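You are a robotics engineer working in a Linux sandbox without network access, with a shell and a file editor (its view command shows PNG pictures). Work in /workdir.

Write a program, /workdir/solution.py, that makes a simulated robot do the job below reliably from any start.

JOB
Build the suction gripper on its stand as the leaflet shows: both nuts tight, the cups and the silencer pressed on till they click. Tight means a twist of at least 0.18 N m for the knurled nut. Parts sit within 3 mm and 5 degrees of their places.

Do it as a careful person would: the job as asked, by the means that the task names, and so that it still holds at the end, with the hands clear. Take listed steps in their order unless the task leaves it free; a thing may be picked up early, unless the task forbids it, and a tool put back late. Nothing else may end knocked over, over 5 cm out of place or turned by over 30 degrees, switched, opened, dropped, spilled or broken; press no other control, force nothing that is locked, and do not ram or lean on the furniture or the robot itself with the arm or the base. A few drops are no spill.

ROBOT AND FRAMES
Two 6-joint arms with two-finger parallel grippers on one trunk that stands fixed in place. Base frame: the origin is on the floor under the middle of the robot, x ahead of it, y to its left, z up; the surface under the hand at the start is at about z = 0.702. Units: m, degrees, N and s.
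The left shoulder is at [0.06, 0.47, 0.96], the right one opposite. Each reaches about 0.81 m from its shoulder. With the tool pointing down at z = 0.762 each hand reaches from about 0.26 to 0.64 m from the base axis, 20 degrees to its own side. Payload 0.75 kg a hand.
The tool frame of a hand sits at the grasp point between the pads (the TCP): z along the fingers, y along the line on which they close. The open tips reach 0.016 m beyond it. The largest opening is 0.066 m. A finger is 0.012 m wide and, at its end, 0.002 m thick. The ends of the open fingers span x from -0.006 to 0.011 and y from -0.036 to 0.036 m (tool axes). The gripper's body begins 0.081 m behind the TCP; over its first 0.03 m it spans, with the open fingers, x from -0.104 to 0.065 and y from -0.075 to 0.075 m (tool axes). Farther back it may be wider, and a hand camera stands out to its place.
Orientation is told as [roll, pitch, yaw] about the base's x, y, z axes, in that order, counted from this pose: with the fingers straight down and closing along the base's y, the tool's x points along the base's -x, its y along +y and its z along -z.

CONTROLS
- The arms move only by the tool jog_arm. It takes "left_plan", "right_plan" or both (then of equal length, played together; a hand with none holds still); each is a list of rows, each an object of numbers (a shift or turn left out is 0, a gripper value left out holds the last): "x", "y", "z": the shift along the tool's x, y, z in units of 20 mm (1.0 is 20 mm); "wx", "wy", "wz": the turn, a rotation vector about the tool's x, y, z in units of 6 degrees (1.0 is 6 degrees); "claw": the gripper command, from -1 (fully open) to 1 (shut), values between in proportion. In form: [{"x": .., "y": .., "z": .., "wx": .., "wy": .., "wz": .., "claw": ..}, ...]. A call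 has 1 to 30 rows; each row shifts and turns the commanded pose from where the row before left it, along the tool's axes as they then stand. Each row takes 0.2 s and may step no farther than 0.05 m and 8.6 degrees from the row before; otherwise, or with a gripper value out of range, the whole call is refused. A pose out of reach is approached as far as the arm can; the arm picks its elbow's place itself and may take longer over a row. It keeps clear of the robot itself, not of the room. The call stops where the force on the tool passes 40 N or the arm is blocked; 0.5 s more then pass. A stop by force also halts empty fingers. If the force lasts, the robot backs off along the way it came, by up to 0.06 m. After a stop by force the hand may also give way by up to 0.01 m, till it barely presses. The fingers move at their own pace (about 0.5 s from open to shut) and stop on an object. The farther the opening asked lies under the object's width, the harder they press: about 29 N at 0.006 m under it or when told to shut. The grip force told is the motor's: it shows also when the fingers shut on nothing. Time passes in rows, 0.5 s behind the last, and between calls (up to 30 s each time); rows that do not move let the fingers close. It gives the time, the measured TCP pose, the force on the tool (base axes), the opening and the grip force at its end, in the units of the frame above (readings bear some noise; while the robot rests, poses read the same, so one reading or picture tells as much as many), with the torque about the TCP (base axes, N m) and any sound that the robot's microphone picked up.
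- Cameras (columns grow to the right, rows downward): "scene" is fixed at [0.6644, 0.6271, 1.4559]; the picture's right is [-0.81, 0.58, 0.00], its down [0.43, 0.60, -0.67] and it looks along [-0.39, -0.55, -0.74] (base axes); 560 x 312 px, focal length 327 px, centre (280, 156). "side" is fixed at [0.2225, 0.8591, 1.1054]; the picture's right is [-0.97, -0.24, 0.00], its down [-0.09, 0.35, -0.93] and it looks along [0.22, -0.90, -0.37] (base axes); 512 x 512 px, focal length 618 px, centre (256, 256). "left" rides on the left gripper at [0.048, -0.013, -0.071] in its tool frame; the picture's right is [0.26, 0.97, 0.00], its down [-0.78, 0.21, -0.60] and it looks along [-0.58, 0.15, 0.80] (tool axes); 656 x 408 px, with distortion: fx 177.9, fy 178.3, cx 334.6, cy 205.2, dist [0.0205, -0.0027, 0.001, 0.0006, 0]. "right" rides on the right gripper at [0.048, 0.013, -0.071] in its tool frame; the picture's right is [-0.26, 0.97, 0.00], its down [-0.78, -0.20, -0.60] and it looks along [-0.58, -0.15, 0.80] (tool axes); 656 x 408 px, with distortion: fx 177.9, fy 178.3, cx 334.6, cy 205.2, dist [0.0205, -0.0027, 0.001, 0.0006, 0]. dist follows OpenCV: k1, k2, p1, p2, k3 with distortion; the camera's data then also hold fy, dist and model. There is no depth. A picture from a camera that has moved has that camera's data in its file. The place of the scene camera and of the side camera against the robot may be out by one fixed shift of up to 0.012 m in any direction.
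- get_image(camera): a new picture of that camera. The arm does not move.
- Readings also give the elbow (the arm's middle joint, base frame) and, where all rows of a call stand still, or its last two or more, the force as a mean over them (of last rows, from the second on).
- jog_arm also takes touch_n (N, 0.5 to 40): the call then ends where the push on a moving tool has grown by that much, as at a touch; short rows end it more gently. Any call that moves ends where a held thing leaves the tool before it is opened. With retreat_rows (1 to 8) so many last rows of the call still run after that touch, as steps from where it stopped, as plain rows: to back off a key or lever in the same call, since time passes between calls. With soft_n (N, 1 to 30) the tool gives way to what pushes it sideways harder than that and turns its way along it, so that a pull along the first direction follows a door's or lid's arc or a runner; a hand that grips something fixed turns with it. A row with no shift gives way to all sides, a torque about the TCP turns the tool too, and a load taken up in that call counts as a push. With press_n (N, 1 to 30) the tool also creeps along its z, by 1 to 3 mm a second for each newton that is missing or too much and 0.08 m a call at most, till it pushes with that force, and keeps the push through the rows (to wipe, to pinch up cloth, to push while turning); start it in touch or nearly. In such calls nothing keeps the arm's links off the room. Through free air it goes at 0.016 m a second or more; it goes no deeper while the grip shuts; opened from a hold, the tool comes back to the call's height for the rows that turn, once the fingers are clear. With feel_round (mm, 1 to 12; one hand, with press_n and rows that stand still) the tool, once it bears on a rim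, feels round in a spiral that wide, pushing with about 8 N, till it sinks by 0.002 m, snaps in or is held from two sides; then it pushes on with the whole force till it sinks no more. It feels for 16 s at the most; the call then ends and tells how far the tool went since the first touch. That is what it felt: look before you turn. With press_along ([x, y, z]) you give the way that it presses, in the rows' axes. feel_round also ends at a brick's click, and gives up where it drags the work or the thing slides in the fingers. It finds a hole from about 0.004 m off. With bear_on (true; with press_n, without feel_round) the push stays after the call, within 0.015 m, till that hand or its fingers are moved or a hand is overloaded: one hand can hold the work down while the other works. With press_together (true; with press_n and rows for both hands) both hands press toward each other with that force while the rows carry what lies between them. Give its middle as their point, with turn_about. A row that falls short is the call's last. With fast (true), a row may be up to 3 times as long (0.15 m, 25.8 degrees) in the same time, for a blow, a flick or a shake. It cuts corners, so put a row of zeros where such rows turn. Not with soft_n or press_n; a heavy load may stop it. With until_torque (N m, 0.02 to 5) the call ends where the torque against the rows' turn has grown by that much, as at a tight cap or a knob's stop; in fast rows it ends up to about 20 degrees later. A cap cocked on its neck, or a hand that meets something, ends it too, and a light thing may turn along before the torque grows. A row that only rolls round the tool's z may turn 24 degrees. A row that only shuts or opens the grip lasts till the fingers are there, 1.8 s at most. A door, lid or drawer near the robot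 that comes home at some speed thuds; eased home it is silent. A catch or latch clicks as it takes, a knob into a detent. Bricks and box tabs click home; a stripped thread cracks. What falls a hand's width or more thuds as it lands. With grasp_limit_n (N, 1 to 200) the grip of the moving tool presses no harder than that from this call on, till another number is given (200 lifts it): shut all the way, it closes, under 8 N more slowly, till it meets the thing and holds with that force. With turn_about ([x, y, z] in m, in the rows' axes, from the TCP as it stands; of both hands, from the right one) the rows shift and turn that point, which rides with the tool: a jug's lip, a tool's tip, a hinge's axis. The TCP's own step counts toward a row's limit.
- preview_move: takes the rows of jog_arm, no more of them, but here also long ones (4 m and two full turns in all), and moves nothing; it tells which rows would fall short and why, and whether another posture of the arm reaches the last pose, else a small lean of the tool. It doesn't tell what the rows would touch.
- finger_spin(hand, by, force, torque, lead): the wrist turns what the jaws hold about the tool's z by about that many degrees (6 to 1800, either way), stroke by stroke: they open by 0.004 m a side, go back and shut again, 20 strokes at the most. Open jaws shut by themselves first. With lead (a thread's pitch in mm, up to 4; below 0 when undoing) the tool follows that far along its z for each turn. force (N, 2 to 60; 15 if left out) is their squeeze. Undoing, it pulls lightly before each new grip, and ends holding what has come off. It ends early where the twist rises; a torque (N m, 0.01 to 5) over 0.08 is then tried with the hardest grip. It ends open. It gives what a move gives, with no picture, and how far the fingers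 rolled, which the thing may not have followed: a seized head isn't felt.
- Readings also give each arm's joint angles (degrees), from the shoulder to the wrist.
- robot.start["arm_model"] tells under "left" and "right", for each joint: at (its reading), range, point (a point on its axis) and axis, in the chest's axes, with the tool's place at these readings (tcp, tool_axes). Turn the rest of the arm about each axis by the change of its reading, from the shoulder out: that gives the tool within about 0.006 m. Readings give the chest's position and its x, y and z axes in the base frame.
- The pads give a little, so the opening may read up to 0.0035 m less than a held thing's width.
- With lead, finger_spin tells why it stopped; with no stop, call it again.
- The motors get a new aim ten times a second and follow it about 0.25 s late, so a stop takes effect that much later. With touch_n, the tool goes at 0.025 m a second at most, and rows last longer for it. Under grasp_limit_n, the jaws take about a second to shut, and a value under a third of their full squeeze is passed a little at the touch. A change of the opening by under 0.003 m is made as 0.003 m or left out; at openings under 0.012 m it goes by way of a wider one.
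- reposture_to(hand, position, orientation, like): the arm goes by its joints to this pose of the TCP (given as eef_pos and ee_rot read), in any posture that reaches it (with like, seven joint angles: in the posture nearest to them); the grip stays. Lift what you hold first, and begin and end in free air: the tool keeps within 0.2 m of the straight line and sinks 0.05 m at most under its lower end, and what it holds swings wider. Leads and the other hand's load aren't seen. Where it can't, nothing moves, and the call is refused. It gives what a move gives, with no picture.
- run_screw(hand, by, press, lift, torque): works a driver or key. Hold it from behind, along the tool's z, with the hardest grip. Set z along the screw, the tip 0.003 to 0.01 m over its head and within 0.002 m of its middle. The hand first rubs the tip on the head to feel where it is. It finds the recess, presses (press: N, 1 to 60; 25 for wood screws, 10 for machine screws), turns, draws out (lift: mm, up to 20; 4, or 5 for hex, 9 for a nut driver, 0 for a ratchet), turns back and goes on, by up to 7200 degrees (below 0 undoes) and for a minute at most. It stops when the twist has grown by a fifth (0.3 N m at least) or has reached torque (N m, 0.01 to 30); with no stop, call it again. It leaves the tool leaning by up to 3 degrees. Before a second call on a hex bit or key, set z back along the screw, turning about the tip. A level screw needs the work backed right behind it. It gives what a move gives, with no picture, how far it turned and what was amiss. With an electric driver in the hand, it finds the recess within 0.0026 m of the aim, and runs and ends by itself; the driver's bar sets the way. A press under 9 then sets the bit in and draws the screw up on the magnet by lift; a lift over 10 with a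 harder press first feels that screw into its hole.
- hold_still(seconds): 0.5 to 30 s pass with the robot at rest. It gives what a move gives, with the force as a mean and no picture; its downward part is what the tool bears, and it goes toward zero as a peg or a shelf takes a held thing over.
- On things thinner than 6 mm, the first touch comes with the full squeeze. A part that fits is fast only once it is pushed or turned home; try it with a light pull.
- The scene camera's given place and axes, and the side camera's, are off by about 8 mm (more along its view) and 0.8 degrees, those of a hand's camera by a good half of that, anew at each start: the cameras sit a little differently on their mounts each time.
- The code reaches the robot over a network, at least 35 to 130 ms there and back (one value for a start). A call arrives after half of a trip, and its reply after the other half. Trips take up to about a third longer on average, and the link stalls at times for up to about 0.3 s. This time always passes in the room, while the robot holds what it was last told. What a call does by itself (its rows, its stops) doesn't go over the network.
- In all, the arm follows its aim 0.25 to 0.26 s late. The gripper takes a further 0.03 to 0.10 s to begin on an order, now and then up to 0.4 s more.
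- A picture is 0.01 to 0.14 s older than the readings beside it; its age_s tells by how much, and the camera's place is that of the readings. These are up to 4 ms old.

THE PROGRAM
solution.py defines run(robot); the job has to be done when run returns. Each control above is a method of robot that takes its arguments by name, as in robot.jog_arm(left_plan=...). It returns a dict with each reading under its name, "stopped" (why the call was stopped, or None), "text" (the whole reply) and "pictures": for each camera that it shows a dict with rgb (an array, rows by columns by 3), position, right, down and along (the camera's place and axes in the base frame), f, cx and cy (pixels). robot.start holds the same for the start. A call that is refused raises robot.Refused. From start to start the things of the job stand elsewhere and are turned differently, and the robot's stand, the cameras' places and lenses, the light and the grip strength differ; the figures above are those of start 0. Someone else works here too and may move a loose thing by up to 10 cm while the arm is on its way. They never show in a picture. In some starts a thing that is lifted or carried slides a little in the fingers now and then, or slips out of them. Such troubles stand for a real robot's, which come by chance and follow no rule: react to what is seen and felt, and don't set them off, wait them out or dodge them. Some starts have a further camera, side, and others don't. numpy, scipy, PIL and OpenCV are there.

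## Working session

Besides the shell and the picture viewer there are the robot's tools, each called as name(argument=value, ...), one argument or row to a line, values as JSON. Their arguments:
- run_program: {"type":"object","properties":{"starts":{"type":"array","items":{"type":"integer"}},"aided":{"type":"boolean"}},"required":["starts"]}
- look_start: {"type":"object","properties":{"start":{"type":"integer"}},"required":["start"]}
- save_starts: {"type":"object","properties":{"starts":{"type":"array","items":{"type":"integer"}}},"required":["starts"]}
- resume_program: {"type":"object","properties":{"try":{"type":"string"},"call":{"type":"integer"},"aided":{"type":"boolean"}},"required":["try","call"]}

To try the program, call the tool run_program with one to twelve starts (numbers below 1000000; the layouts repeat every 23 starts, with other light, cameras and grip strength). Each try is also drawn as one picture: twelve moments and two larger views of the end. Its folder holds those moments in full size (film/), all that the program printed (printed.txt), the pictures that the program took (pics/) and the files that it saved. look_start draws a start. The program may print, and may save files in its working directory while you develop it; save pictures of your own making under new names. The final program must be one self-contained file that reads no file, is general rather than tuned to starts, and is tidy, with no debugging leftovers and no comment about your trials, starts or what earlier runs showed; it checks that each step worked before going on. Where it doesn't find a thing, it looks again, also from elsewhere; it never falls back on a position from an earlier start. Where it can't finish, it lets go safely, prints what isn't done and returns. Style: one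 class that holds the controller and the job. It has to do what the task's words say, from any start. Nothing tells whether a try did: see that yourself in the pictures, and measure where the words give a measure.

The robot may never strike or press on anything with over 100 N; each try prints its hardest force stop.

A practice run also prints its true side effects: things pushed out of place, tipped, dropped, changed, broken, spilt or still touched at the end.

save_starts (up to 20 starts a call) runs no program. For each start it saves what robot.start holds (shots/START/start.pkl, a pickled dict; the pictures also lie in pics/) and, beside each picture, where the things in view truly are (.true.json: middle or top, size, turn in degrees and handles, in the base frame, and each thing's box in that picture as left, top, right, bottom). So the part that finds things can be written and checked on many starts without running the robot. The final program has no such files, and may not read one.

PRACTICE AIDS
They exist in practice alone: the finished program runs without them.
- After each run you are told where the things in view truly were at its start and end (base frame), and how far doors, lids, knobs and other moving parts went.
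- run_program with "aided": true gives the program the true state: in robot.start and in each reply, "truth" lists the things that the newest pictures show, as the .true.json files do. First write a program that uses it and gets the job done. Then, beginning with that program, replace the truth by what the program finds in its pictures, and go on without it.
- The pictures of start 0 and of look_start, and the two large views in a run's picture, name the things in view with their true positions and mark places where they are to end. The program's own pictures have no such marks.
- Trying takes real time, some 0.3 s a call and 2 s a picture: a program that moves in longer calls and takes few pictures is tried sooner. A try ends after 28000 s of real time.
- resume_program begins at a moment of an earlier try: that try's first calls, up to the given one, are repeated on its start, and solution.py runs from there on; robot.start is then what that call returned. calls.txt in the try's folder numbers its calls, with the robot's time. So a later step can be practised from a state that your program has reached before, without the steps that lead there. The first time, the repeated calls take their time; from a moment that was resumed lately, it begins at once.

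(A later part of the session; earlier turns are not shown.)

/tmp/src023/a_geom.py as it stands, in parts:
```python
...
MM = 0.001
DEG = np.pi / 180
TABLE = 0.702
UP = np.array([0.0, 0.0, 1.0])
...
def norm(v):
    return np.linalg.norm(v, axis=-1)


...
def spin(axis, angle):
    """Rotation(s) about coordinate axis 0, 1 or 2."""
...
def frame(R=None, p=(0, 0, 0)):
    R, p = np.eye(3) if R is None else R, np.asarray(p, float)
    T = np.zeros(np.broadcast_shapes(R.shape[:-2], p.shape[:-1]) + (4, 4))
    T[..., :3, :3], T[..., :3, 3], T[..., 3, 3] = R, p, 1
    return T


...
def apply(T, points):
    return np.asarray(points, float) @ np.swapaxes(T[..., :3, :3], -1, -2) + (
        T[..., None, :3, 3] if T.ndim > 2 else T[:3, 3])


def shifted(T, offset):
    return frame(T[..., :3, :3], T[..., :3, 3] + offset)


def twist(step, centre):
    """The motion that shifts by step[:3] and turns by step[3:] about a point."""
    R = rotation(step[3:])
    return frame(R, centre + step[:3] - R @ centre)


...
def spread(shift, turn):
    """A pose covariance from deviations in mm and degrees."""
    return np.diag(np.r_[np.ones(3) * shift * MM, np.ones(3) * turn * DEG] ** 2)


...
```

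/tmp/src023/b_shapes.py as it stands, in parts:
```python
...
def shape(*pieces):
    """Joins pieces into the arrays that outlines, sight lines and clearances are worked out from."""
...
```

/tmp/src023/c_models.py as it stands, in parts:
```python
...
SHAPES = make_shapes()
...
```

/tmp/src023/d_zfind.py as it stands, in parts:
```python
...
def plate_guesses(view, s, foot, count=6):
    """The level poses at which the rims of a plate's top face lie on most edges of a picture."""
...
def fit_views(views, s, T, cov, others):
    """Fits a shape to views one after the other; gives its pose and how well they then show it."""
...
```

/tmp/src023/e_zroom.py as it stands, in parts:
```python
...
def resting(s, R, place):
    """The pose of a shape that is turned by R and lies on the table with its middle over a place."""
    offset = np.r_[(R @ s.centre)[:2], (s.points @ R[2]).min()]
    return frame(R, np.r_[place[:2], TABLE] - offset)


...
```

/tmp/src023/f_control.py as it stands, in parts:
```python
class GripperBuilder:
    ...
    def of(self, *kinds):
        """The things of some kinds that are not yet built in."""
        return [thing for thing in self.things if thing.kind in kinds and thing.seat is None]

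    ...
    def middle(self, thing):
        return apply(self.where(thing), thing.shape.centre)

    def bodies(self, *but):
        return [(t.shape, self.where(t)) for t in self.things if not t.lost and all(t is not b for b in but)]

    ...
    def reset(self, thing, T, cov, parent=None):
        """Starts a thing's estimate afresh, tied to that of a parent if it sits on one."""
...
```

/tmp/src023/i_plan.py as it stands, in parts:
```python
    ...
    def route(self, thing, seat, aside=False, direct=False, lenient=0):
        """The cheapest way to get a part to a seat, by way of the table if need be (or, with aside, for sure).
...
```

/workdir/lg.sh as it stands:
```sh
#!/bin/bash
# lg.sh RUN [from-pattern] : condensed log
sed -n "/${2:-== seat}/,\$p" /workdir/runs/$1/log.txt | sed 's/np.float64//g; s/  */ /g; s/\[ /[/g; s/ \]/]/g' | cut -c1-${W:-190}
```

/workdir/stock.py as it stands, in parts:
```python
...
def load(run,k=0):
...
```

View /workdir/v/a.png

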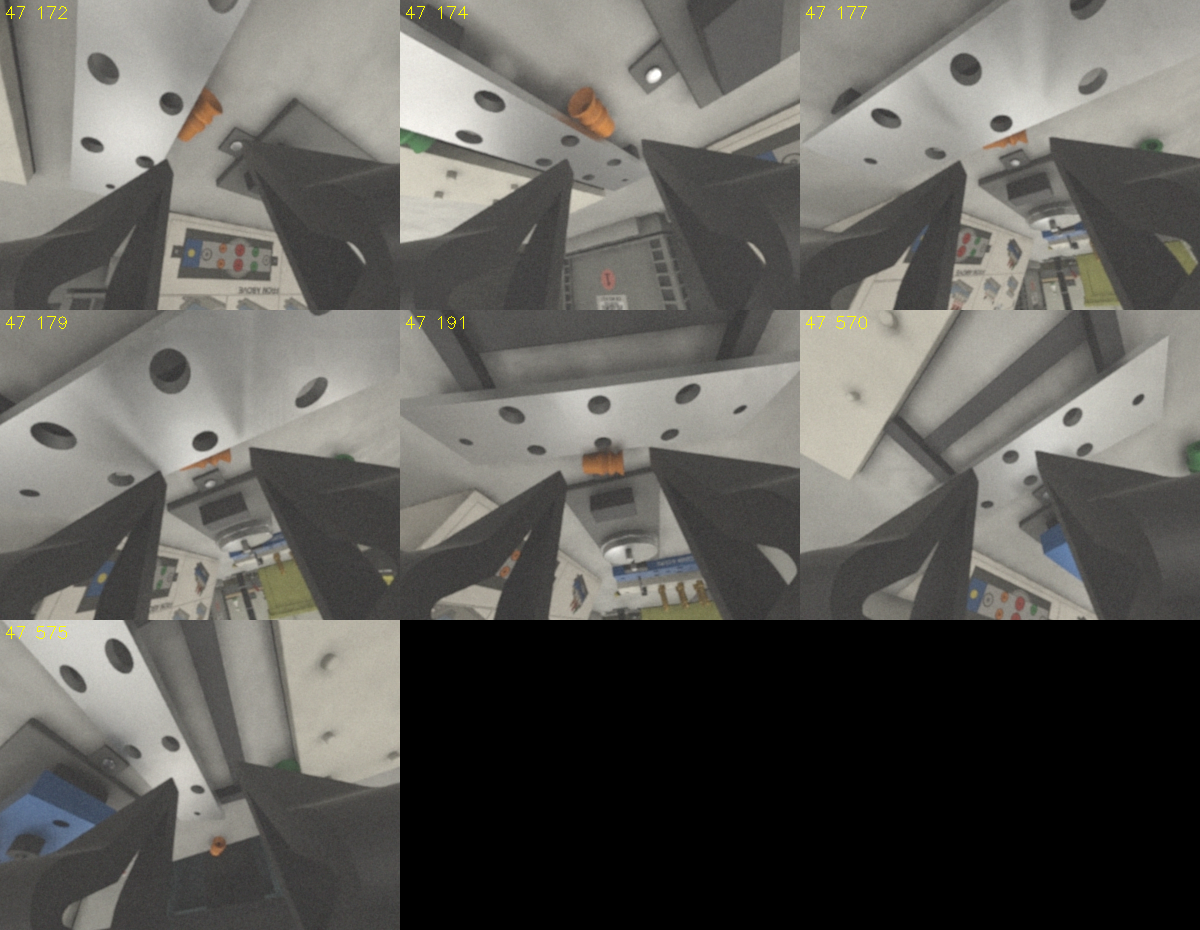

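```bash
cd /workdir && sed -n '/^def plate_guesses/,/^def hints\|^def showing\|^def directions/p' src/d_zfind.py | head -60; sed -n '/^def fallen_plate/,$p' src/d_zfind.py; sed -n '/^def fit_views/,/^def [a-z]/p' src/d_*.py; cat stock.py; ls runs/023_start47/stock_* | head -8; W=200 ./lg.sh 023_start49 '== seat 9' | grep -v 'hint\|closer\|manifold [01B]\|stand\|^ #' | awk '/== seat 10/{exit} {print}' | grep -v 'keeper [01B]' | head -50 | cut -c1-130
```

```text
def plate_guesses(view, s, foot, count=6):
    """The level poses at which the rims of a plate's top face lie on most edges of a picture."""
    cell, level = 0.003, s.blocks[0].corners[:, 2].max()
    rims = outline(s, s.centre + 0.5 * UP)
    rims = rims[(np.abs(rims[:, 2] - level) < 1e-4) & (rims[:, 9] != PAINT['none'])]
    rims = rims[::max(1, len(rims) // 70)]
    top = top_view(view, foot + level, cell)
    grey = np.log(np.maximum(top.rgb[..., 1], 0.05))
    gx, gy = cv2.Sobel(grey, -1, 0, 1), cv2.Sobel(grey, -1, 1, 0)
    strength = np.minimum(np.hypot(gx, gy) / 0.3, 1) * top.shown
    pad = int(s.radius / cell) + 12
    maps = []
    for way in np.arange(12) * np.pi / 12:
        along = cv2.dilate((strength * np.cos(np.arctan2(gy, gx) - way) ** 8).astype(np.float32), np.ones((3, 3)))
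        along = np.where(top.shown, along - 0.7 * cv2.blur(along, (11, 11)), 0.12)
        maps.append(np.pad(along.astype(np.float32), pad))
    guesses, size = [], len(grey)
    for yaw in np.arange(0, 2 * np.pi, 3 * DEG):
        cells = np.rint(rims[:, :3] @ spin(2, yaw).T / cell).astype(int) + pad
        ways = np.rint((np.arctan2(rims[:, 7], rims[:, 6]) + yaw) * 12 / np.pi).astype(int) % 12
        score = sum(maps[way][i:i + size, j:j + size] for (i, j, _), way in zip(cells, ways))
        for _ in range(2):
            i, j = np.unravel_index(score.argmax(), score.shape)
            guesses.append((score[i, j], yaw, top.places[i, j] - UP * level))
            score[max(i - 8, 0):i + 8, max(j - 8, 0):j + 8] = 0
    best = []
    for _, yaw, p in sorted(guesses, key=lambda guess: -guess[0]):
        if all(norm(p - other) > 0.02 or abs(wrap(yaw - turn)) > 10 * DEG for turn, other in best):
            best.append((yaw, p))
    return [frame(spin(2, yaw), p) for yaw, p in best[:count]]


def fit_views(views, s, T, cov, others):
    """Fits a shape to views one after the other; gives its pose and how well they then show it."""
    slop, rest = spread(0.8, 0.5), cov
    for coarse in (True, False):
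        finds = []
        for view in views:
            centre = apply(T, s.centre)
            finds.append(fit(view, [(s, T)], others, centre, rest + slop, coarse))
            gain = rest @ np.linalg.inv(rest + slop)
            T = twist(gain @ finds[-1].step, centre) @ T
            rest = rest - gain @ (rest + slop - finds[-1].cov) @ gain.T
        rest = np.linalg.inv(np.linalg.inv(cov) + np.linalg.inv(rest + spread(0.7, 3)))
    merit, count = sum(found.merit for found in finds), sum(len(found.edges.points) for found in finds if found.edges)
    return Record(T=T, merit=merit, quality=merit / (count + 30), share=sum(found.count for found in finds) / (count + 15))


def blueness(views, s, T):
    """The share of a plate's top face that views show blue."""
    low, high = s.blocks[0].corners[[1, 7]] * (0.9, 0.75, 1)
    points = apply(T, np.stack(np.meshgrid(*np.linspace(low, high, 9).T[:2], high[2]), -1).reshape(-1, 3))
    blue = [np.zeros(1)]
    for view in views:
        pixels = project(view, points)
        colours = sample(view.rgb, pixels[None])[0] * view.gain
        shown = in_picture(view, pixels) & ~hidden(view, points, [(s, view.T @ T) for s, T in view.blinds])
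        blue.append((colours[:, 2] > 1.35 * colours[:, 0])[shown])
    return np.concatenate(blue).mean()

def fallen_plate(views, kind, last, others):
    """The pose in which views show a plate best that has fallen from a pose, and may lie aslant on other things."""
    s, place = SHAPES[kind], apply(last, SHAPES[kind].centre)
    yaw = np.arctan2(last[1, 0], last[0, 0])
    finds = [Record(T=shifted(resting(s, spin(2, yaw) @ spin(1, slope * DEG) @ spin(0, roll * DEG), place), UP * height * MM))
             for slope, roll in ((0, 0), (12, 0), (-12, 0), (0, 25), (0, -25)) for height in (0, 15, 30, 48, 66)]
    for keep, some, shift, turn in ((9, views[:1], 14, 9), (4, views[:3], 8, 7), (1, views, 3, 3)):
        finds = [fit_views(some, s, found.T, spread(shift, turn), others) for found in finds]
        finds = sorted(finds, key=lambda found: -found.merit)[:keep]
        finds += [Record(T=finds[0].T @ frame(None, (along, 0, 0))) for along in (-0.05, 0.05)]
    return finds[0]


def covered(view, bodies):
    """A mask of the pixels that bodies cover, with a small margin."""
    height, width = view.rgb.shape[:2]
    pixels = np.stack(np.meshgrid(np.arange(1, width, 3), np.arange(1, height, 3)), -1)
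    mask = hidden(view, view.T[:3, 3] + sight_lines(view, pixels), bodies).reshape(pixels.shape[:2])
    return cv2.resize(cv2.dilate(mask.astype(np.uint8), np.ones((3, 3))), (width, height)) > 0


def clues(view, kind, bodies):
    """How much each pixel hints at a part not yet known: by its hue, or else by curved edges left unexplained."""
    soft = softened(view)
    known = [(s, T) for s, T in bodies if not s.blocks or s is SHAPES['leaflet']]
    bare = (~covered(view, known) & ~view.blind).astype(np.float32)
    if kind in HUES:
        hue, saturation, value = cv2.split(cv2.cvtColor(soft, cv2.COLOR_RGB2HSV))
        match = (np.abs(wrap((hue - HUES[kind]) * DEG)) < 7 * DEG) & (saturation > 0.2) & (value > 0.1)
        return cv2.GaussianBlur(bare * match, (0, 0), 4)
    for pixel in visible_edges(view, bodies, []).pixels:
        cv2.circle(bare, pixel.round().astype(int).tolist(), 3, 0, -1)
    grey = np.log(np.maximum(soft.max(2), 0.1))
    gx, gy = cv2.Sobel(grey, -1, 1, 0), cv2.Sobel(grey, -1, 0, 1)
    bare *= np.clip(np.hypot(gx, gy) / 0.5 - 0.2, 0, 1) / (gx * gx + gy * gy + 1e-6)
    xx, xy, yy = (cv2.GaussianBlur(bare * term, (0, 0), 6) for term in (gx * gx, gx * gy, gy * gy))
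    return xx + yy - np.hypot(xx - yy, 2 * xy)


def showing(views, point, bodies, within):
    """The views that show a point, the nearest first."""
    near = sorted(views, key=lambda view: norm(view.T[:3, 3] - point))
    return [view for view in near if norm(view.T[:3, 3] - point) < within and in_picture(view, project(view, point), 8)
            and not hidden(view, point[None], bodies + [(s, view.T @ T) for s, T in view.blinds])[0]]


def hints(views, kind, places, bodies):
    """How well views agree that a part of a kind, not yet known, is at each of the places."""
    total, weights = 0, 0.2
    for view in views:
        near = np.flatnonzero(norm(places[:, 0] - view.T[:3, 3]) < 0.35)
        if len(near):
            pixels, weight, hint = project(view, places[near]), *np.zeros((2, *places.shape[:2]))
            shown = in_picture(view, pixels) & (sample(view.blind.astype(np.float32), pixels) < 0.5)
            weight[near] = shown * np.clip(0.35 - norm(places[near] - view.T[:3, 3]), 0, 0.15)
            hint[near] = sample(clues(view, kind, bodies), pixels)
            total, weights = total + weight * hint, weights + weight
    return total / weights
def fit_views(views, s, T, cov, others):
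    """Fits a shape to views one after the other; gives its pose and how well they then show it."""
    slop, rest = spread(0.8, 0.5), cov
    for coarse in (True, False):
        finds = []
        for view in views:
            centre = apply(T, s.centre)
            finds.append(fit(view, [(s, T)], others, centre, rest + slop, coarse))
            gain = rest @ np.linalg.inv(rest + slop)
            T = twist(gain @ finds[-1].step, centre) @ T
            rest = rest - gain @ (rest + slop - finds[-1].cov) @ gain.T
        rest = np.linalg.inv(np.linalg.inv(cov) + np.linalg.inv(rest + spread(0.7, 3)))
    merit, count = sum(found.merit for found in finds), sum(len(found.edges.points) for found in finds if found.edges)
    return Record(T=T, merit=merit, quality=merit / (count + 30), share=sum(found.count for found in finds) / (count + 15))


def blueness(views, s, T):
# offline take_stock on the views of a logged try:  python3 stock.py RUN [k]
from vdev import *
def load(run,k=0):
    st,L=tap(run); f=sorted(glob.glob(f'/workdir/runs/{run}/stock_*.pkl'),key=lambda f:int(f.split('_')[-1][:-4]))[k]
    b=GripperBuilder.__new__(GripperBuilder); vars(b).update(pickle.load(open(f,'rb'))); b.robot=None; b.snapped=False
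    for s in b.seats: s.proud=getattr(s,'proud',0)
    for t in b.things: t.shape=SHAPES[t.kind]
    for v in b._views:
        l=[l for l in L if l['n']==v.n]
        p=dict(l[0]['r']['pictures'][v.arm.name],rgb=rgb(run,l[0])) if l and l[0]['name']=='get_image' else st['pictures'][v.arm.name]
        v.rgb=p['rgb']; v.gain=make_view(p,None).gain; v.blinds=[(s,inverse(v.arm.mount)@T) for s,T in fingers(v.width)]
    b.circle=lambda point,*a,**k: (print('      (circle)'),showing(b._views,point,[],0.35)[:3])[1]
    return b,b._views
if __name__=='__main__':
    b,V=load(sys.argv[1],int(sys.argv[2]) if len(sys.argv)>2 else 0); t=time.time(); b.take_stock(V,list(SHAPES)); print('missing',[t.kind for t in b.things if t.lost],'cpu',time.time()-t)
runs/023_start47/stock_1001.pkl
runs/023_start47/stock_1009.pkl
runs/023_start47/stock_1062.pkl
runs/023_start47/stock_1072.pkl
runs/023_start47/stock_1080.pkl
runs/023_start47/stock_1133.pkl
runs/023_start47/stock_1143.pkl
runs/023_start47/stock_1151.pkl
== seat 9 keeper call 600 t 824 cpu 82
 route keeper [486.71 -217.93 719.07] 4.7 right skew 0 toll 0.4 beta 40 h 5 seat
 shut keeper miss [-0.41 -0.31 -0.19 0.02 -0.09 -0.06] w 55.8 25.1
 route keeper held 2.6 right skew 0 toll 0.4 beta 33 h 5 seat
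 hover [0.61 -0.81 49.42 0.03 0.09 -0.19] w 55.5
 landed [6.15 2.61 11.87 1.33 -0.77 -0.63] slow [-0. 1.] [-4.7, -4.6, 9.5]
 pushed [4.46 2.6 10.88 0.02 0.06 -0.25] [1.7, -0.3, -0.4] []
 hover [0.15 -1.34 50.27 -0.29 0.13 0.15] w 55.5
 landed [-0.24 0.54 1.28 0.62 -0.36 0.03] slow [-0. 1.] [-2.7, -2.2, 5.4]
 pushed [0.84 0.32 -12.34 -4.68 -0.92 -0.19] [-3.2, -2.3, -0.7] []
 home [2.65 0.06 8.33 -6.22 0.65 -0.86] [-12.0, -13.4, 14.7] []
 home [2.87 2.33 9.64 0.95 -0.91 -0.53] [-13.4, -13.7, 16.6] []
 CHECK keeper q 0.04 [-0.38 0.16 5.29 -1.83 2.58 -1.47]
 CHECK keeper q -0.16 [0.04 -0.18 4.94 -0.93 -0.44 -0.09]
 CHECK keeper q 0.87 [0.54 0.12 8.92 -5.41 1.39 0.13]
 SETBACK a part does not sit at its place [] 
 seek keeper stage 0 [503.93 18.84 762.]
 fallen q 0.39 m 146 s 0.71 [504.06 19.17 780.33] [0.05 0.09 0.99]
 seek keeper stage 1 [503.93 18.84 762.]
 fallen q 0.59 m 297 s 0.79 [502.82 18.52 772.18] [0.01 -0. 1.]
 seek keeper stage 2 [503.93 18.84 762.]
 fallen q 0.57 m 240 s 0.78 [502.92 18.99 772.28] [0.01 -0. 1.]
 SETBACK a part (keeper) was not found [] 
 seek keeper stage 0 [503.84 18.75 762.]
 fallen q 0.82 m 313 s 0.94 [503.64 18.43 771.78] [0.01 0. 1.]
 route keeper [502.99 18.01 771.78] 5.0 left skew 0 toll 1.8 beta 35 h 4 seat
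 SHORT path 0
 shut keeper miss [0.13 -0.49 0.69 -0.19 0.1 -0.47] w 55.5 25.4
 home [0.6 -1.05 0.38 -0.14 0.31 -0.07] [-4.6, 4.2, 4.9] []
 CHECK keeper q 0.37 [0.21 -0.37 -0.06 -0.38 -0.54 -0.12]
```

```bash
cd /workdir && cat > /tmp/fp.py <<'EOF'
import sys; sys.path.insert(0,'/workdir')
from stock import *
def fallen2(views, kind, last, others):
    s, place = SHAPES[kind], apply(last, SHAPES[kind].centre)
    yaw = np.arctan2(last[1, 0], last[0, 0])
    poses = [shifted(resting(s, spin(2, yaw) @ spin(1, slope * DEG) @ spin(0, roll * DEG), place), UP * height * MM)
             for slope, roll in ((0, 0), (12, 0), (-12, 0), (0, 25), (0, -25)) for height in (0, 15, 30, 48, 66)]
    poses += [T @ twist(np.eye(6)[3] * roll * DEG, s.centre) for view, foot in product(views[:2], (0.006, 0.02))
              for T in plate_guesses(view, s, TABLE + foot, 3) for roll in (0, 18, -18)]
    finds = [Record(T=T) for T in poses]
    for keep, some, shift, turn in ((10, views[:1], 14, 9), (4, views[:3], 8, 7), (1, views, 3, 3)):
        finds = [fit_views(some, s, found.T, spread(shift, turn), others) for found in finds]
        finds = sorted(finds, key=lambda found: -found.merit)[:keep]
        finds += [Record(T=finds[0].T @ frame(None, (along, 0, 0))) for along in (-0.05, 0.05)]
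    return finds[0]
run=sys.argv[1]
fs=sorted(glob.glob(f'/workdir/runs/{run}/stock_*.pkl'),key=lambda f:int(f.split('_')[-1][:-4])); print([f.split('_')[-1][:-4] for f in fs][:14])
for k in map(int,sys.argv[2:]):
    b,V=load(run,k); t=b.of('keeper')[0]; t.lost=True
    some=sorted(V,key=lambda v:norm(v.T[:3,3]-b.middle(t)))[:5]
    t0=time.process_time(); f=fallen2(some,'keeper',t.T,b.bodies())
    print(k,len(V),'q %.2f m %.0f s %.2f'%(f.quality,f.merit,f.share),apply(f.T,t.shape.centre)*1e3,f.T[:3,2],np.arctan2(f.T[1,0],f.T[0,0])/DEG,'cpu %.1f'%(time.process_time()-t0))
    if f.quality>.5:
        b.reset(t,f.T,spread(2,1.5)); b.rng=np.random.default_rng(0); b.route(t,b.seats[9])
EOF
python3 /tmp/fp.py 023_start47 2 3 4 5 6 7 9 10 2>&1 | cut -c1-200
```

```text
['80', '174', '195', '575', '583', '636', '646', '654', '707', '717', '725', '778', '788', '796']
2 3 q 0.90 m 653 s 0.93 [ 489.08 -149.41  716.42] [0.05 0.3  0.95] 169.80315976077364 cpu 4.0
  route keeper [ 489.08 -149.41  716.42] 9.1 right skew 0 toll 1.8 beta 40 h 5 seat
3 3 q 0.89 m 594 s 0.93 [ 496.31 -143.49  714.39] [0.04 0.26 0.96] -10.235032374639314 cpu 3.7
  route! keeper [ 496.31 -143.49  714.39] 9.2 right skew 0 toll 3.6 beta 35 h 5 seat
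4 7 q 0.88 m 820 s 0.93 [ 496.48 -143.46  714.5 ] [0.04 0.26 0.96] -10.221064215167939 cpu 3.9
  route keeper [ 496.48 -143.46  714.5 ] 11.6 right skew 0 toll 3.6 beta 35 h 5 seat
5 33 q 0.89 m 774 s 0.94 [ 496.46 -143.3   714.41] [0.04 0.26 0.96] -10.245336309182363 cpu 3.2
  route! keeper [ 496.46 -143.3   714.41] 9.2 right skew 0 toll 3.6 beta 35 h 5 seat
6 3 q 0.97 m 592 s 0.95 [ 496.01 -144.11  714.59] [0.05 0.27 0.96] -10.241894634701861 cpu 3.4
  route keeper [ 496.01 -144.11  714.59] 11.4 right skew 0 toll 3.6 beta 35 h 5 seat
7 7 q 0.98 m 779 s 0.96 [ 496.02 -143.97  714.59] [0.05 0.27 0.96] -10.239121431289384 cpu 3.6
  route keeper [ 496.02 -143.97  714.59] 11.2 right skew 0 toll 3.6 beta 35 h 5 seat
9 3 q 0.96 m 586 s 0.95 [ 495.87 -144.06  714.45] [0.05 0.27 0.96] 169.72300335992588 cpu 3.6
  route keeper [ 495.87 -144.06  714.45] 11.8 right skew 0 toll 3.6 beta 35 h 5 seat
10 7 q 0.97 m 770 s 0.96 [ 495.87 -144.06  714.59] [0.05 0.26 0.96] 169.7399462328476 cpu 3.6
  route keeper [ 495.87 -144.06  714.59] 11.2 right skew 0 toll 3.6 beta 35 h 5 seat
```

```bash
cd /workdir && ls src && wc -l src/*.py && cat mk.sh && cat src/d_zfind.py && cat /tmp/fp.py
```

```text
a_geom.py
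b_shapes.py
c_models.py
d_vision.py
d_zfind.py
e_arm.py
e_zroom.py
f_control.py
g_move.py
h_find.py
i_plan.py
j_handle.py
k_mount.py
l_job.py
z_run.py
    92 src/a_geom.py
   133 src/b_shapes.py
    83 src/c_models.py
   191 src/d_vision.py
   156 src/d_zfind.py
    76 src/e_arm.py
   144 src/e_zroom.py
   264 src/f_control.py
    56 src/g_move.py
   235 src/h_find.py
   107 src/i_plan.py
   137 src/j_handle.py
   258 src/k_mount.py
   112 src/l_job.py
     4 src/z_run.py
  2048 total
#!/bin/bash
# mk.sh [experiment.py] : builds solution.py
cd /workdir
if [ -n "$1" ]; then cat src/[a-y]_*.py devrun.py "$@" > solution.py; else cat src/[a-z]_*.py | grep -v '#DEV$' > solution.py; fi
python3 -c "import ast;ast.parse(open('solution.py').read())" && wc -l solution.py


def top_view(view, height, cell):
    """A picture laid out on a level plane around its camera: colours, places, and where it shows that plane."""
    steps = np.arange(-0.33, 0.33, cell)
    places = np.stack(np.broadcast_arrays(view.T[0, 3] + 0.08 + steps[:, None], view.T[1, 3] + steps, height), -1)
    pixels, few = project(view, places), places[::3, ::3]
    blind = hidden(view, few.reshape(-1, 3), [(s, view.T @ T) for s, T in view.blinds]).reshape(few.shape[:2])
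    blind = cv2.resize(cv2.dilate(blind.astype(np.uint8), np.ones((3, 3))), pixels.shape[:2]) > 0
    return Record(rgb=sample(softened(view), pixels), places=places,
                  shown=in_picture(view, pixels) & ~blind)


def plate_guesses(view, s, foot, count=6):
    """The level poses at which the rims of a plate's top face lie on most edges of a picture."""
    cell, level = 0.003, s.blocks[0].corners[:, 2].max()
    rims = outline(s, s.centre + 0.5 * UP)
    rims = rims[(np.abs(rims[:, 2] - level) < 1e-4) & (rims[:, 9] != PAINT['none'])]
    rims = rims[::max(1, len(rims) // 70)]
    top = top_view(view, foot + level, cell)
    grey = np.log(np.maximum(top.rgb[..., 1], 0.05))
    gx, gy = cv2.Sobel(grey, -1, 0, 1), cv2.Sobel(grey, -1, 1, 0)
    strength = np.minimum(np.hypot(gx, gy) / 0.3, 1) * top.shown
    pad = int(s.radius / cell) + 12
    maps = []
    for way in np.arange(12) * np.pi / 12:
        along = cv2.dilate((strength * np.cos(np.arctan2(gy, gx) - way) ** 8).astype(np.float32), np.ones((3, 3)))
        along = np.where(top.shown, along - 0.7 * cv2.blur(along, (11, 11)), 0.12)
        maps.append(np.pad(along.astype(np.float32), pad))
    guesses, size = [], len(grey)
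    for yaw in np.arange(0, 2 * np.pi, 3 * DEG):
        cells = np.rint(rims[:, :3] @ spin(2, yaw).T / cell).astype(int) + pad
        ways = np.rint((np.arctan2(rims[:, 7], rims[:, 6]) + yaw) * 12 / np.pi).astype(int) % 12
        score = sum(maps[way][i:i + size, j:j + size] for (i, j, _), way in zip(cells, ways))
        for _ in range(2):
            i, j = np.unravel_index(score.argmax(), score.shape)
            guesses.append((score[i, j], yaw, top.places[i, j] - UP * level))
            score[max(i - 8, 0):i + 8, max(j - 8, 0):j + 8] = 0
    best = []
    for _, yaw, p in sorted(guesses, key=lambda guess: -guess[0]):
        if all(norm(p - other) > 0.02 or abs(wrap(yaw - turn)) > 10 * DEG for turn, other in best):
            best.append((yaw, p))
    return [frame(spin(2, yaw), p) for yaw, p in best[:count]]


def fit_views(views, s, T, cov, others):
    """Fits a shape to views one after the other; gives its pose and how well they then show it."""
    slop, rest = spread(0.8, 0.5), cov
    for coarse in (True, False):
        finds = []
        for view in views:
            centre = apply(T, s.centre)
            finds.append(fit(view, [(s, T)], others, centre, rest + slop, coarse))
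            gain = rest @ np.linalg.inv(rest + slop)
            T = twist(gain @ finds[-1].step, centre) @ T
            rest = rest - gain @ (rest + slop - finds[-1].cov) @ gain.T
        rest = np.linalg.inv(np.linalg.inv(cov) + np.linalg.inv(rest + spread(0.7, 3)))
    merit, count = sum(found.merit for found in finds), sum(len(found.edges.points) for found in finds if found.edges)
    return Record(T=T, merit=merit, quality=merit / (count + 30), share=sum(found.count for found in finds) / (count + 15))


def blueness(views, s, T):
    """The share of a plate's top face that views show blue."""
    low, high = s.blocks[0].corners[[1, 7]] * (0.9, 0.75, 1)
    points = apply(T, np.stack(np.meshgrid(*np.linspace(low, high, 9).T[:2], high[2]), -1).reshape(-1, 3))
    blue = [np.zeros(1)]
    for view in views:
        pixels = project(view, points)
        colours = sample(view.rgb, pixels[None])[0] * view.gain
        shown = in_picture(view, pixels) & ~hidden(view, points, [(s, view.T @ T) for s, T in view.blinds])
        blue.append((colours[:, 2] > 1.35 * colours[:, 0])[shown])
    return np.concatenate(blue).mean()


def directions(tilts, count):
    return [spin(2, 2 * np.pi * k / count) @ spin(1, tilt * DEG)
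            for tilt in tilts for k in range(count if tilt % 180 else 1)]


def identify(views, kind, point, others):
    """The pose near a point in which views show a small part best, out of all the ways it may lie."""
    s = SHAPES[kind]
    turns = directions((0, 90), 12)[:7] + directions((35,), 5) if kind in RINGS else (
        directions((0, 180, 90), 12) + directions((50, 130), 7))
    finds = [Record(T=frame(R, point - R @ (s.centre + UP * along))) for R in turns
             for along in {'stem': (-0.014, 0.01), 'silencer': (0.007,)}.get(kind, (0,))]
    for keep, some, shift, turn in ((7, views[:1], 4, 13), (2, views[:3], 3, 10), (1, views, 1.5, 5)):
        tried = []
        for found in finds:
            cov, axis = spread(shift, turn), found.T[:3, 2]
            cov[:3, :3] += np.outer(axis, axis) * (shift / 20 * s.radius) ** 2
            tried.append(fit_views(some, s, found.T, cov, others))
            sunk = TABLE - apply(tried[-1].T, s.points)[:, 2].min()
            tried[-1].merit -= 5 * len(some) * max(sunk / MM - shift - 2, 0)
        finds = sorted(tried, key=lambda found: -found.merit)[:keep]
    return finds[0]


def fallen_plate(views, kind, last, others):
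    """The pose in which views show a plate best that has fallen from a pose, and may lie aslant on other things."""
    s, place = SHAPES[kind], apply(last, SHAPES[kind].centre)
    yaw = np.arctan2(last[1, 0], last[0, 0])
    finds = [Record(T=shifted(resting(s, spin(2, yaw) @ spin(1, slope * DEG) @ spin(0, roll * DEG), place), UP * height * MM))
             for slope, roll in ((0, 0), (12, 0), (-12, 0), (0, 25), (0, -25)) for height in (0, 15, 30, 48, 66)]
    for keep, some, shift, turn in ((9, views[:1], 14, 9), (4, views[:3], 8, 7), (1, views, 3, 3)):
        finds = [fit_views(some, s, found.T, spread(shift, turn), others) for found in finds]
        finds = sorted(finds, key=lambda found: -found.merit)[:keep]
        finds += [Record(T=finds[0].T @ frame(None, (along, 0, 0))) for along in (-0.05, 0.05)]
    return finds[0]


def covered(view, bodies):
    """A mask of the pixels that bodies cover, with a small margin."""
    height, width = view.rgb.shape[:2]
    pixels = np.stack(np.meshgrid(np.arange(1, width, 3), np.arange(1, height, 3)), -1)
    mask = hidden(view, view.T[:3, 3] + sight_lines(view, pixels), bodies).reshape(pixels.shape[:2])
    return cv2.resize(cv2.dilate(mask.astype(np.uint8), np.ones((3, 3))), (width, height)) > 0


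def clues(view, kind, bodies):
    """How much each pixel hints at a part not yet known: by its hue, or else by curved edges left unexplained."""
    soft = softened(view)
    known = [(s, T) for s, T in bodies if not s.blocks or s is SHAPES['leaflet']]
    bare = (~covered(view, known) & ~view.blind).astype(np.float32)
    if kind in HUES:
        hue, saturation, value = cv2.split(cv2.cvtColor(soft, cv2.COLOR_RGB2HSV))
        match = (np.abs(wrap((hue - HUES[kind]) * DEG)) < 7 * DEG) & (saturation > 0.2) & (value > 0.1)
        return cv2.GaussianBlur(bare * match, (0, 0), 4)
    for pixel in visible_edges(view, bodies, []).pixels:
        cv2.circle(bare, pixel.round().astype(int).tolist(), 3, 0, -1)
    grey = np.log(np.maximum(soft.max(2), 0.1))
    gx, gy = cv2.Sobel(grey, -1, 1, 0), cv2.Sobel(grey, -1, 0, 1)
    bare *= np.clip(np.hypot(gx, gy) / 0.5 - 0.2, 0, 1) / (gx * gx + gy * gy + 1e-6)
    xx, xy, yy = (cv2.GaussianBlur(bare * term, (0, 0), 6) for term in (gx * gx, gx * gy, gy * gy))
    return xx + yy - np.hypot(xx - yy, 2 * xy)


def showing(views, point, bodies, within):
    """The views that show a point, the nearest first."""
    near = sorted(views, key=lambda view: norm(view.T[:3, 3] - point))
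    return [view for view in near if norm(view.T[:3, 3] - point) < within and in_picture(view, project(view, point), 8)
            and not hidden(view, point[None], bodies + [(s, view.T @ T) for s, T in view.blinds])[0]]


def hints(views, kind, places, bodies):
    """How well views agree that a part of a kind, not yet known, is at each of the places."""
    total, weights = 0, 0.2
    for view in views:
        near = np.flatnonzero(norm(places[:, 0] - view.T[:3, 3]) < 0.35)
        if len(near):
            pixels, weight, hint = project(view, places[near]), *np.zeros((2, *places.shape[:2]))
            shown = in_picture(view, pixels) & (sample(view.blind.astype(np.float32), pixels) < 0.5)
            weight[near] = shown * np.clip(0.35 - norm(places[near] - view.T[:3, 3]), 0, 0.15)
            hint[near] = sample(clues(view, kind, bodies), pixels)
            total, weights = total + weight * hint, weights + weight
    return total / weights
import sys; sys.path.insert(0,'/workdir')
from stock import *
def fallen2(views, kind, last, others):
    s, place = SHAPES[kind], apply(last, SHAPES[kind].centre)
    yaw = np.arctan2(last[1, 0], last[0, 0])
    poses = [shifted(resting(s, spin(2, yaw) @ spin(1, slope * DEG) @ spin(0, roll * DEG), place), UP * height * MM)
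             for slope, roll in ((0, 0), (12, 0), (-12, 0), (0, 25), (0, -25)) for height in (0, 15, 30, 48, 66)]
    poses += [T @ twist(np.eye(6)[3] * roll * DEG, s.centre) for view, foot in product(views[:2], (0.006, 0.02))
              for T in plate_guesses(view, s, TABLE + foot, 3) for roll in (0, 18, -18)]
    finds = [Record(T=T) for T in poses]
    for keep, some, shift, turn in ((10, views[:1], 14, 9), (4, views[:3], 8, 7), (1, views, 3, 3)):
        finds = [fit_views(some, s, found.T, spread(shift, turn), others) for found in finds]
        finds = sorted(finds, key=lambda found: -found.merit)[:keep]
        finds += [Record(T=finds[0].T @ frame(None, (along, 0, 0))) for along in (-0.05, 0.05)]
    return finds[0]
run=sys.argv[1]
fs=sorted(glob.glob(f'/workdir/runs/{run}/stock_*.pkl'),key=lambda f:int(f.split('_')[-1][:-4])); print([f.split('_')[-1][:-4] for f in fs][:14])
for k in map(int,sys.argv[2:]):
    b,V=load(run,k); t=b.of('keeper')[0]; t.lost=True
    some=sorted(V,key=lambda v:norm(v.T[:3,3]-b.middle(t)))[:5]
    t0=time.process_time(); f=fallen2(some,'keeper',t.T,b.bodies())
    print(k,len(V),'q %.2f m %.0f s %.2f'%(f.quality,f.merit,f.share),apply(f.T,t.shape.centre)*1e3,f.T[:3,2],np.arctan2(f.T[1,0],f.T[0,0])/DEG,'cpu %.1f'%(time.process_time()-t0))
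    if f.quality>.5:
        b.reset(t,f.T,spread(2,1.5)); b.rng=np.random.default_rng(0); b.route(t,b.seats[9])
```

```bash
cd /workdir && cat src/l_job.py src/z_run.py && cat e15.py
```

```text
    # ------------------------------------------------------------ the job

    def small_parts(self):
        return [thing for thing in self.of(*GRASPS) if thing.kind not in PLATES and not thing.lost]

    def set_aside(self, thing):
        seat = next(seat for seat in self.seats if seat.kind == thing.kind and seat.thing is None)
        return self.carry(thing, seat, aside=True)

    def meets(self, thing, rooms):
        return clearance(thing.T[None], part_points(thing.shape, np.eye(4)), rooms, floor=0)[0] < 0

    def in_the_way(self, seat):
        """The loose parts that lie on a plate that is to be lifted, or that the manifold would hit or shut in."""
        rooms = [(room_over(plate.shape), plate.T) for plate in self.of(seat.kind) if plate.kind in PLATES and not plate.lost]
        blockers = [thing for thing in self.small_parts() if self.meets(thing, rooms)]
        for thing in self.small_parts() if seat.kind == 'manifold' else ():
            stack = [(STACK, self.stand.T)]
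            if clearance(thing.T[None], np.zeros((1, 4)), stack, 0.2, floor=0)[0] < 0.2:
                now, later = (min(self.take_costs(arm, thing, self.obstacles(thing) + more, 1).min() for arm in self.arms)
                              for more in ([], stack))
                blockers += [thing] * bool(self.meets(thing, stack) or later > min(now + 3, 12))
        return sorted(blockers, key=lambda thing: -self.middle(thing)[2])

    def hindrances(self, thing):
        """The loose parts that lie so near a part that they may keep the fingers off it."""
        rim = part_points(thing.shape, np.eye(4))
        gaps = [(clearance(self.where(thing)[None], rim, [(other.shape, other.T)], 0.06, floor=0)[0], other)
                for other in self.small_parts() if other is not thing and other.holder is None]
        return [other for gap, other in sorted(gaps, key=lambda pair: pair[0]) if gap < 0.05]

    def advance(self, seat):
        """Does the next thing that brings a part to a seat."""
        if seat.thing:
            self.current = seat.thing
            return self.screw(seat)
        for arm in self.arms:
            if arm.held:
                fit_for_seat = arm.held.kind == seat.kind and arm.held.unseen < 2
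                return self.carry(arm.held, seat) if fit_for_seat else self.set_aside(arm.held)
        if any(self.set_aside(thing) for thing in self.in_the_way(seat)):
            return
        parts = sorted(self.of(seat.kind), key=lambda thing: thing.lost)
        parts = [thing for thing in parts if self.meets(thing, [(STACK, self.stand.T)])] or parts
        if parts[0].lost:
            return self.seek(parts[0])
        parts = [thing for thing in parts if not thing.lost]
        if len(parts) > 1:
            parts.sort(key=lambda thing: self.route(thing, seat, direct=True) + thing.failures)
        for self.current in parts:
            if self.carry(self.current, seat):
                return
        if not any(self.set_aside(other) for thing in parts for other in self.hindrances(thing)):
            raise RuntimeError('no grasp was found')

    def back_off(self):
        """After a setback: frees the fingers unless they carry a part, and lifts the hand."""
        for arm in self.arms:
            with suppress(*self.setbacks):
                if not arm.parked and arm.held is None:
                    self.grip(arm, max(arm.width, arm.ajar))
                    self.line(arm, self.tool(arm) @ frame(None, (0, 0, -0.02)), 0.012, free=False)
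                if not arm.parked:
                    self.rise(arm, float(np.clip(TABLE + 0.14 - self.tool(arm)[2, 3], 0.01, 0.05)))

    def fill(self, seat):
        """Goes on, through a limited number of legs and setbacks, till a seat has its part."""
        for _ in range(MOST_TRIES):
            if self.reply['time_s'] > self.deadline:
                raise RuntimeError(f'the time ran out ({self.trouble})')
            try:
                self.current = None
                self.advance(seat)
            except self.setbacks as trouble:
                print('  SETBACK', trouble, self.sounds(), '' if type(trouble) is RuntimeError else traceback.format_exc())  #DEV
                self.trouble = trouble
                if self.current:
                    self.current.failures += 1
                self.back_off()
            if seat.done:
                return
        raise RuntimeError(f'too many tries ({self.trouble})')

    def survey(self):
        views = self.take_bearings() + self.sweep()
        self.review(views, [])
        self.take_stock([view for view in views if view.T[2, 3] < TABLE + 0.33], list(SHAPES))
        self.floor = TABLE + 0.025

    def withdraw(self):
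        """Puts down what the hands still hold and takes them clear of the work."""
        for arm in self.arms:
            for _ in range(3):
                try:
                    if arm.held:
                        arm.held.unseen += 1
                        self.set_aside(arm.held)
                    self.park(arm)
                    break
                except self.setbacks:
                    self.back_off()

    def build(self):
        """Does the leaflet's steps in their order, and says what is left if one cannot be done."""
        try:
            self.survey()
            for seat in self.seats:
                self.fill(seat)
        except self.setbacks as trouble:
            print(f'Stopped: {trouble}. Not done:', ', '.join(seat.kind for seat in self.seats if not seat.done))
        self.withdraw()


def run(robot):
    GripperBuilder(robot).build()
LIMIT=5400
_fill=GripperBuilder.fill
def fill(b,seat):
    k=[s is seat for s in b.seats].index(True); stamp(b,'seat %d %s'%(k,seat.kind)); save(b,'ck%d_%d.pkl'%(k,b.robot.n)); _fill(b,seat)
GripperBuilder.fill=fill
def experiment(robot):
    b=GripperBuilder(robot); b.build(); stamp(b,'end'); save(b,'ckend_%d.pkl'%b.robot.n)
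    print('left',[k for k,s in enumerate(b.seats) if not s.done],'t %.0f'%b.reply['time_s'],file=sys.__stdout__)
```

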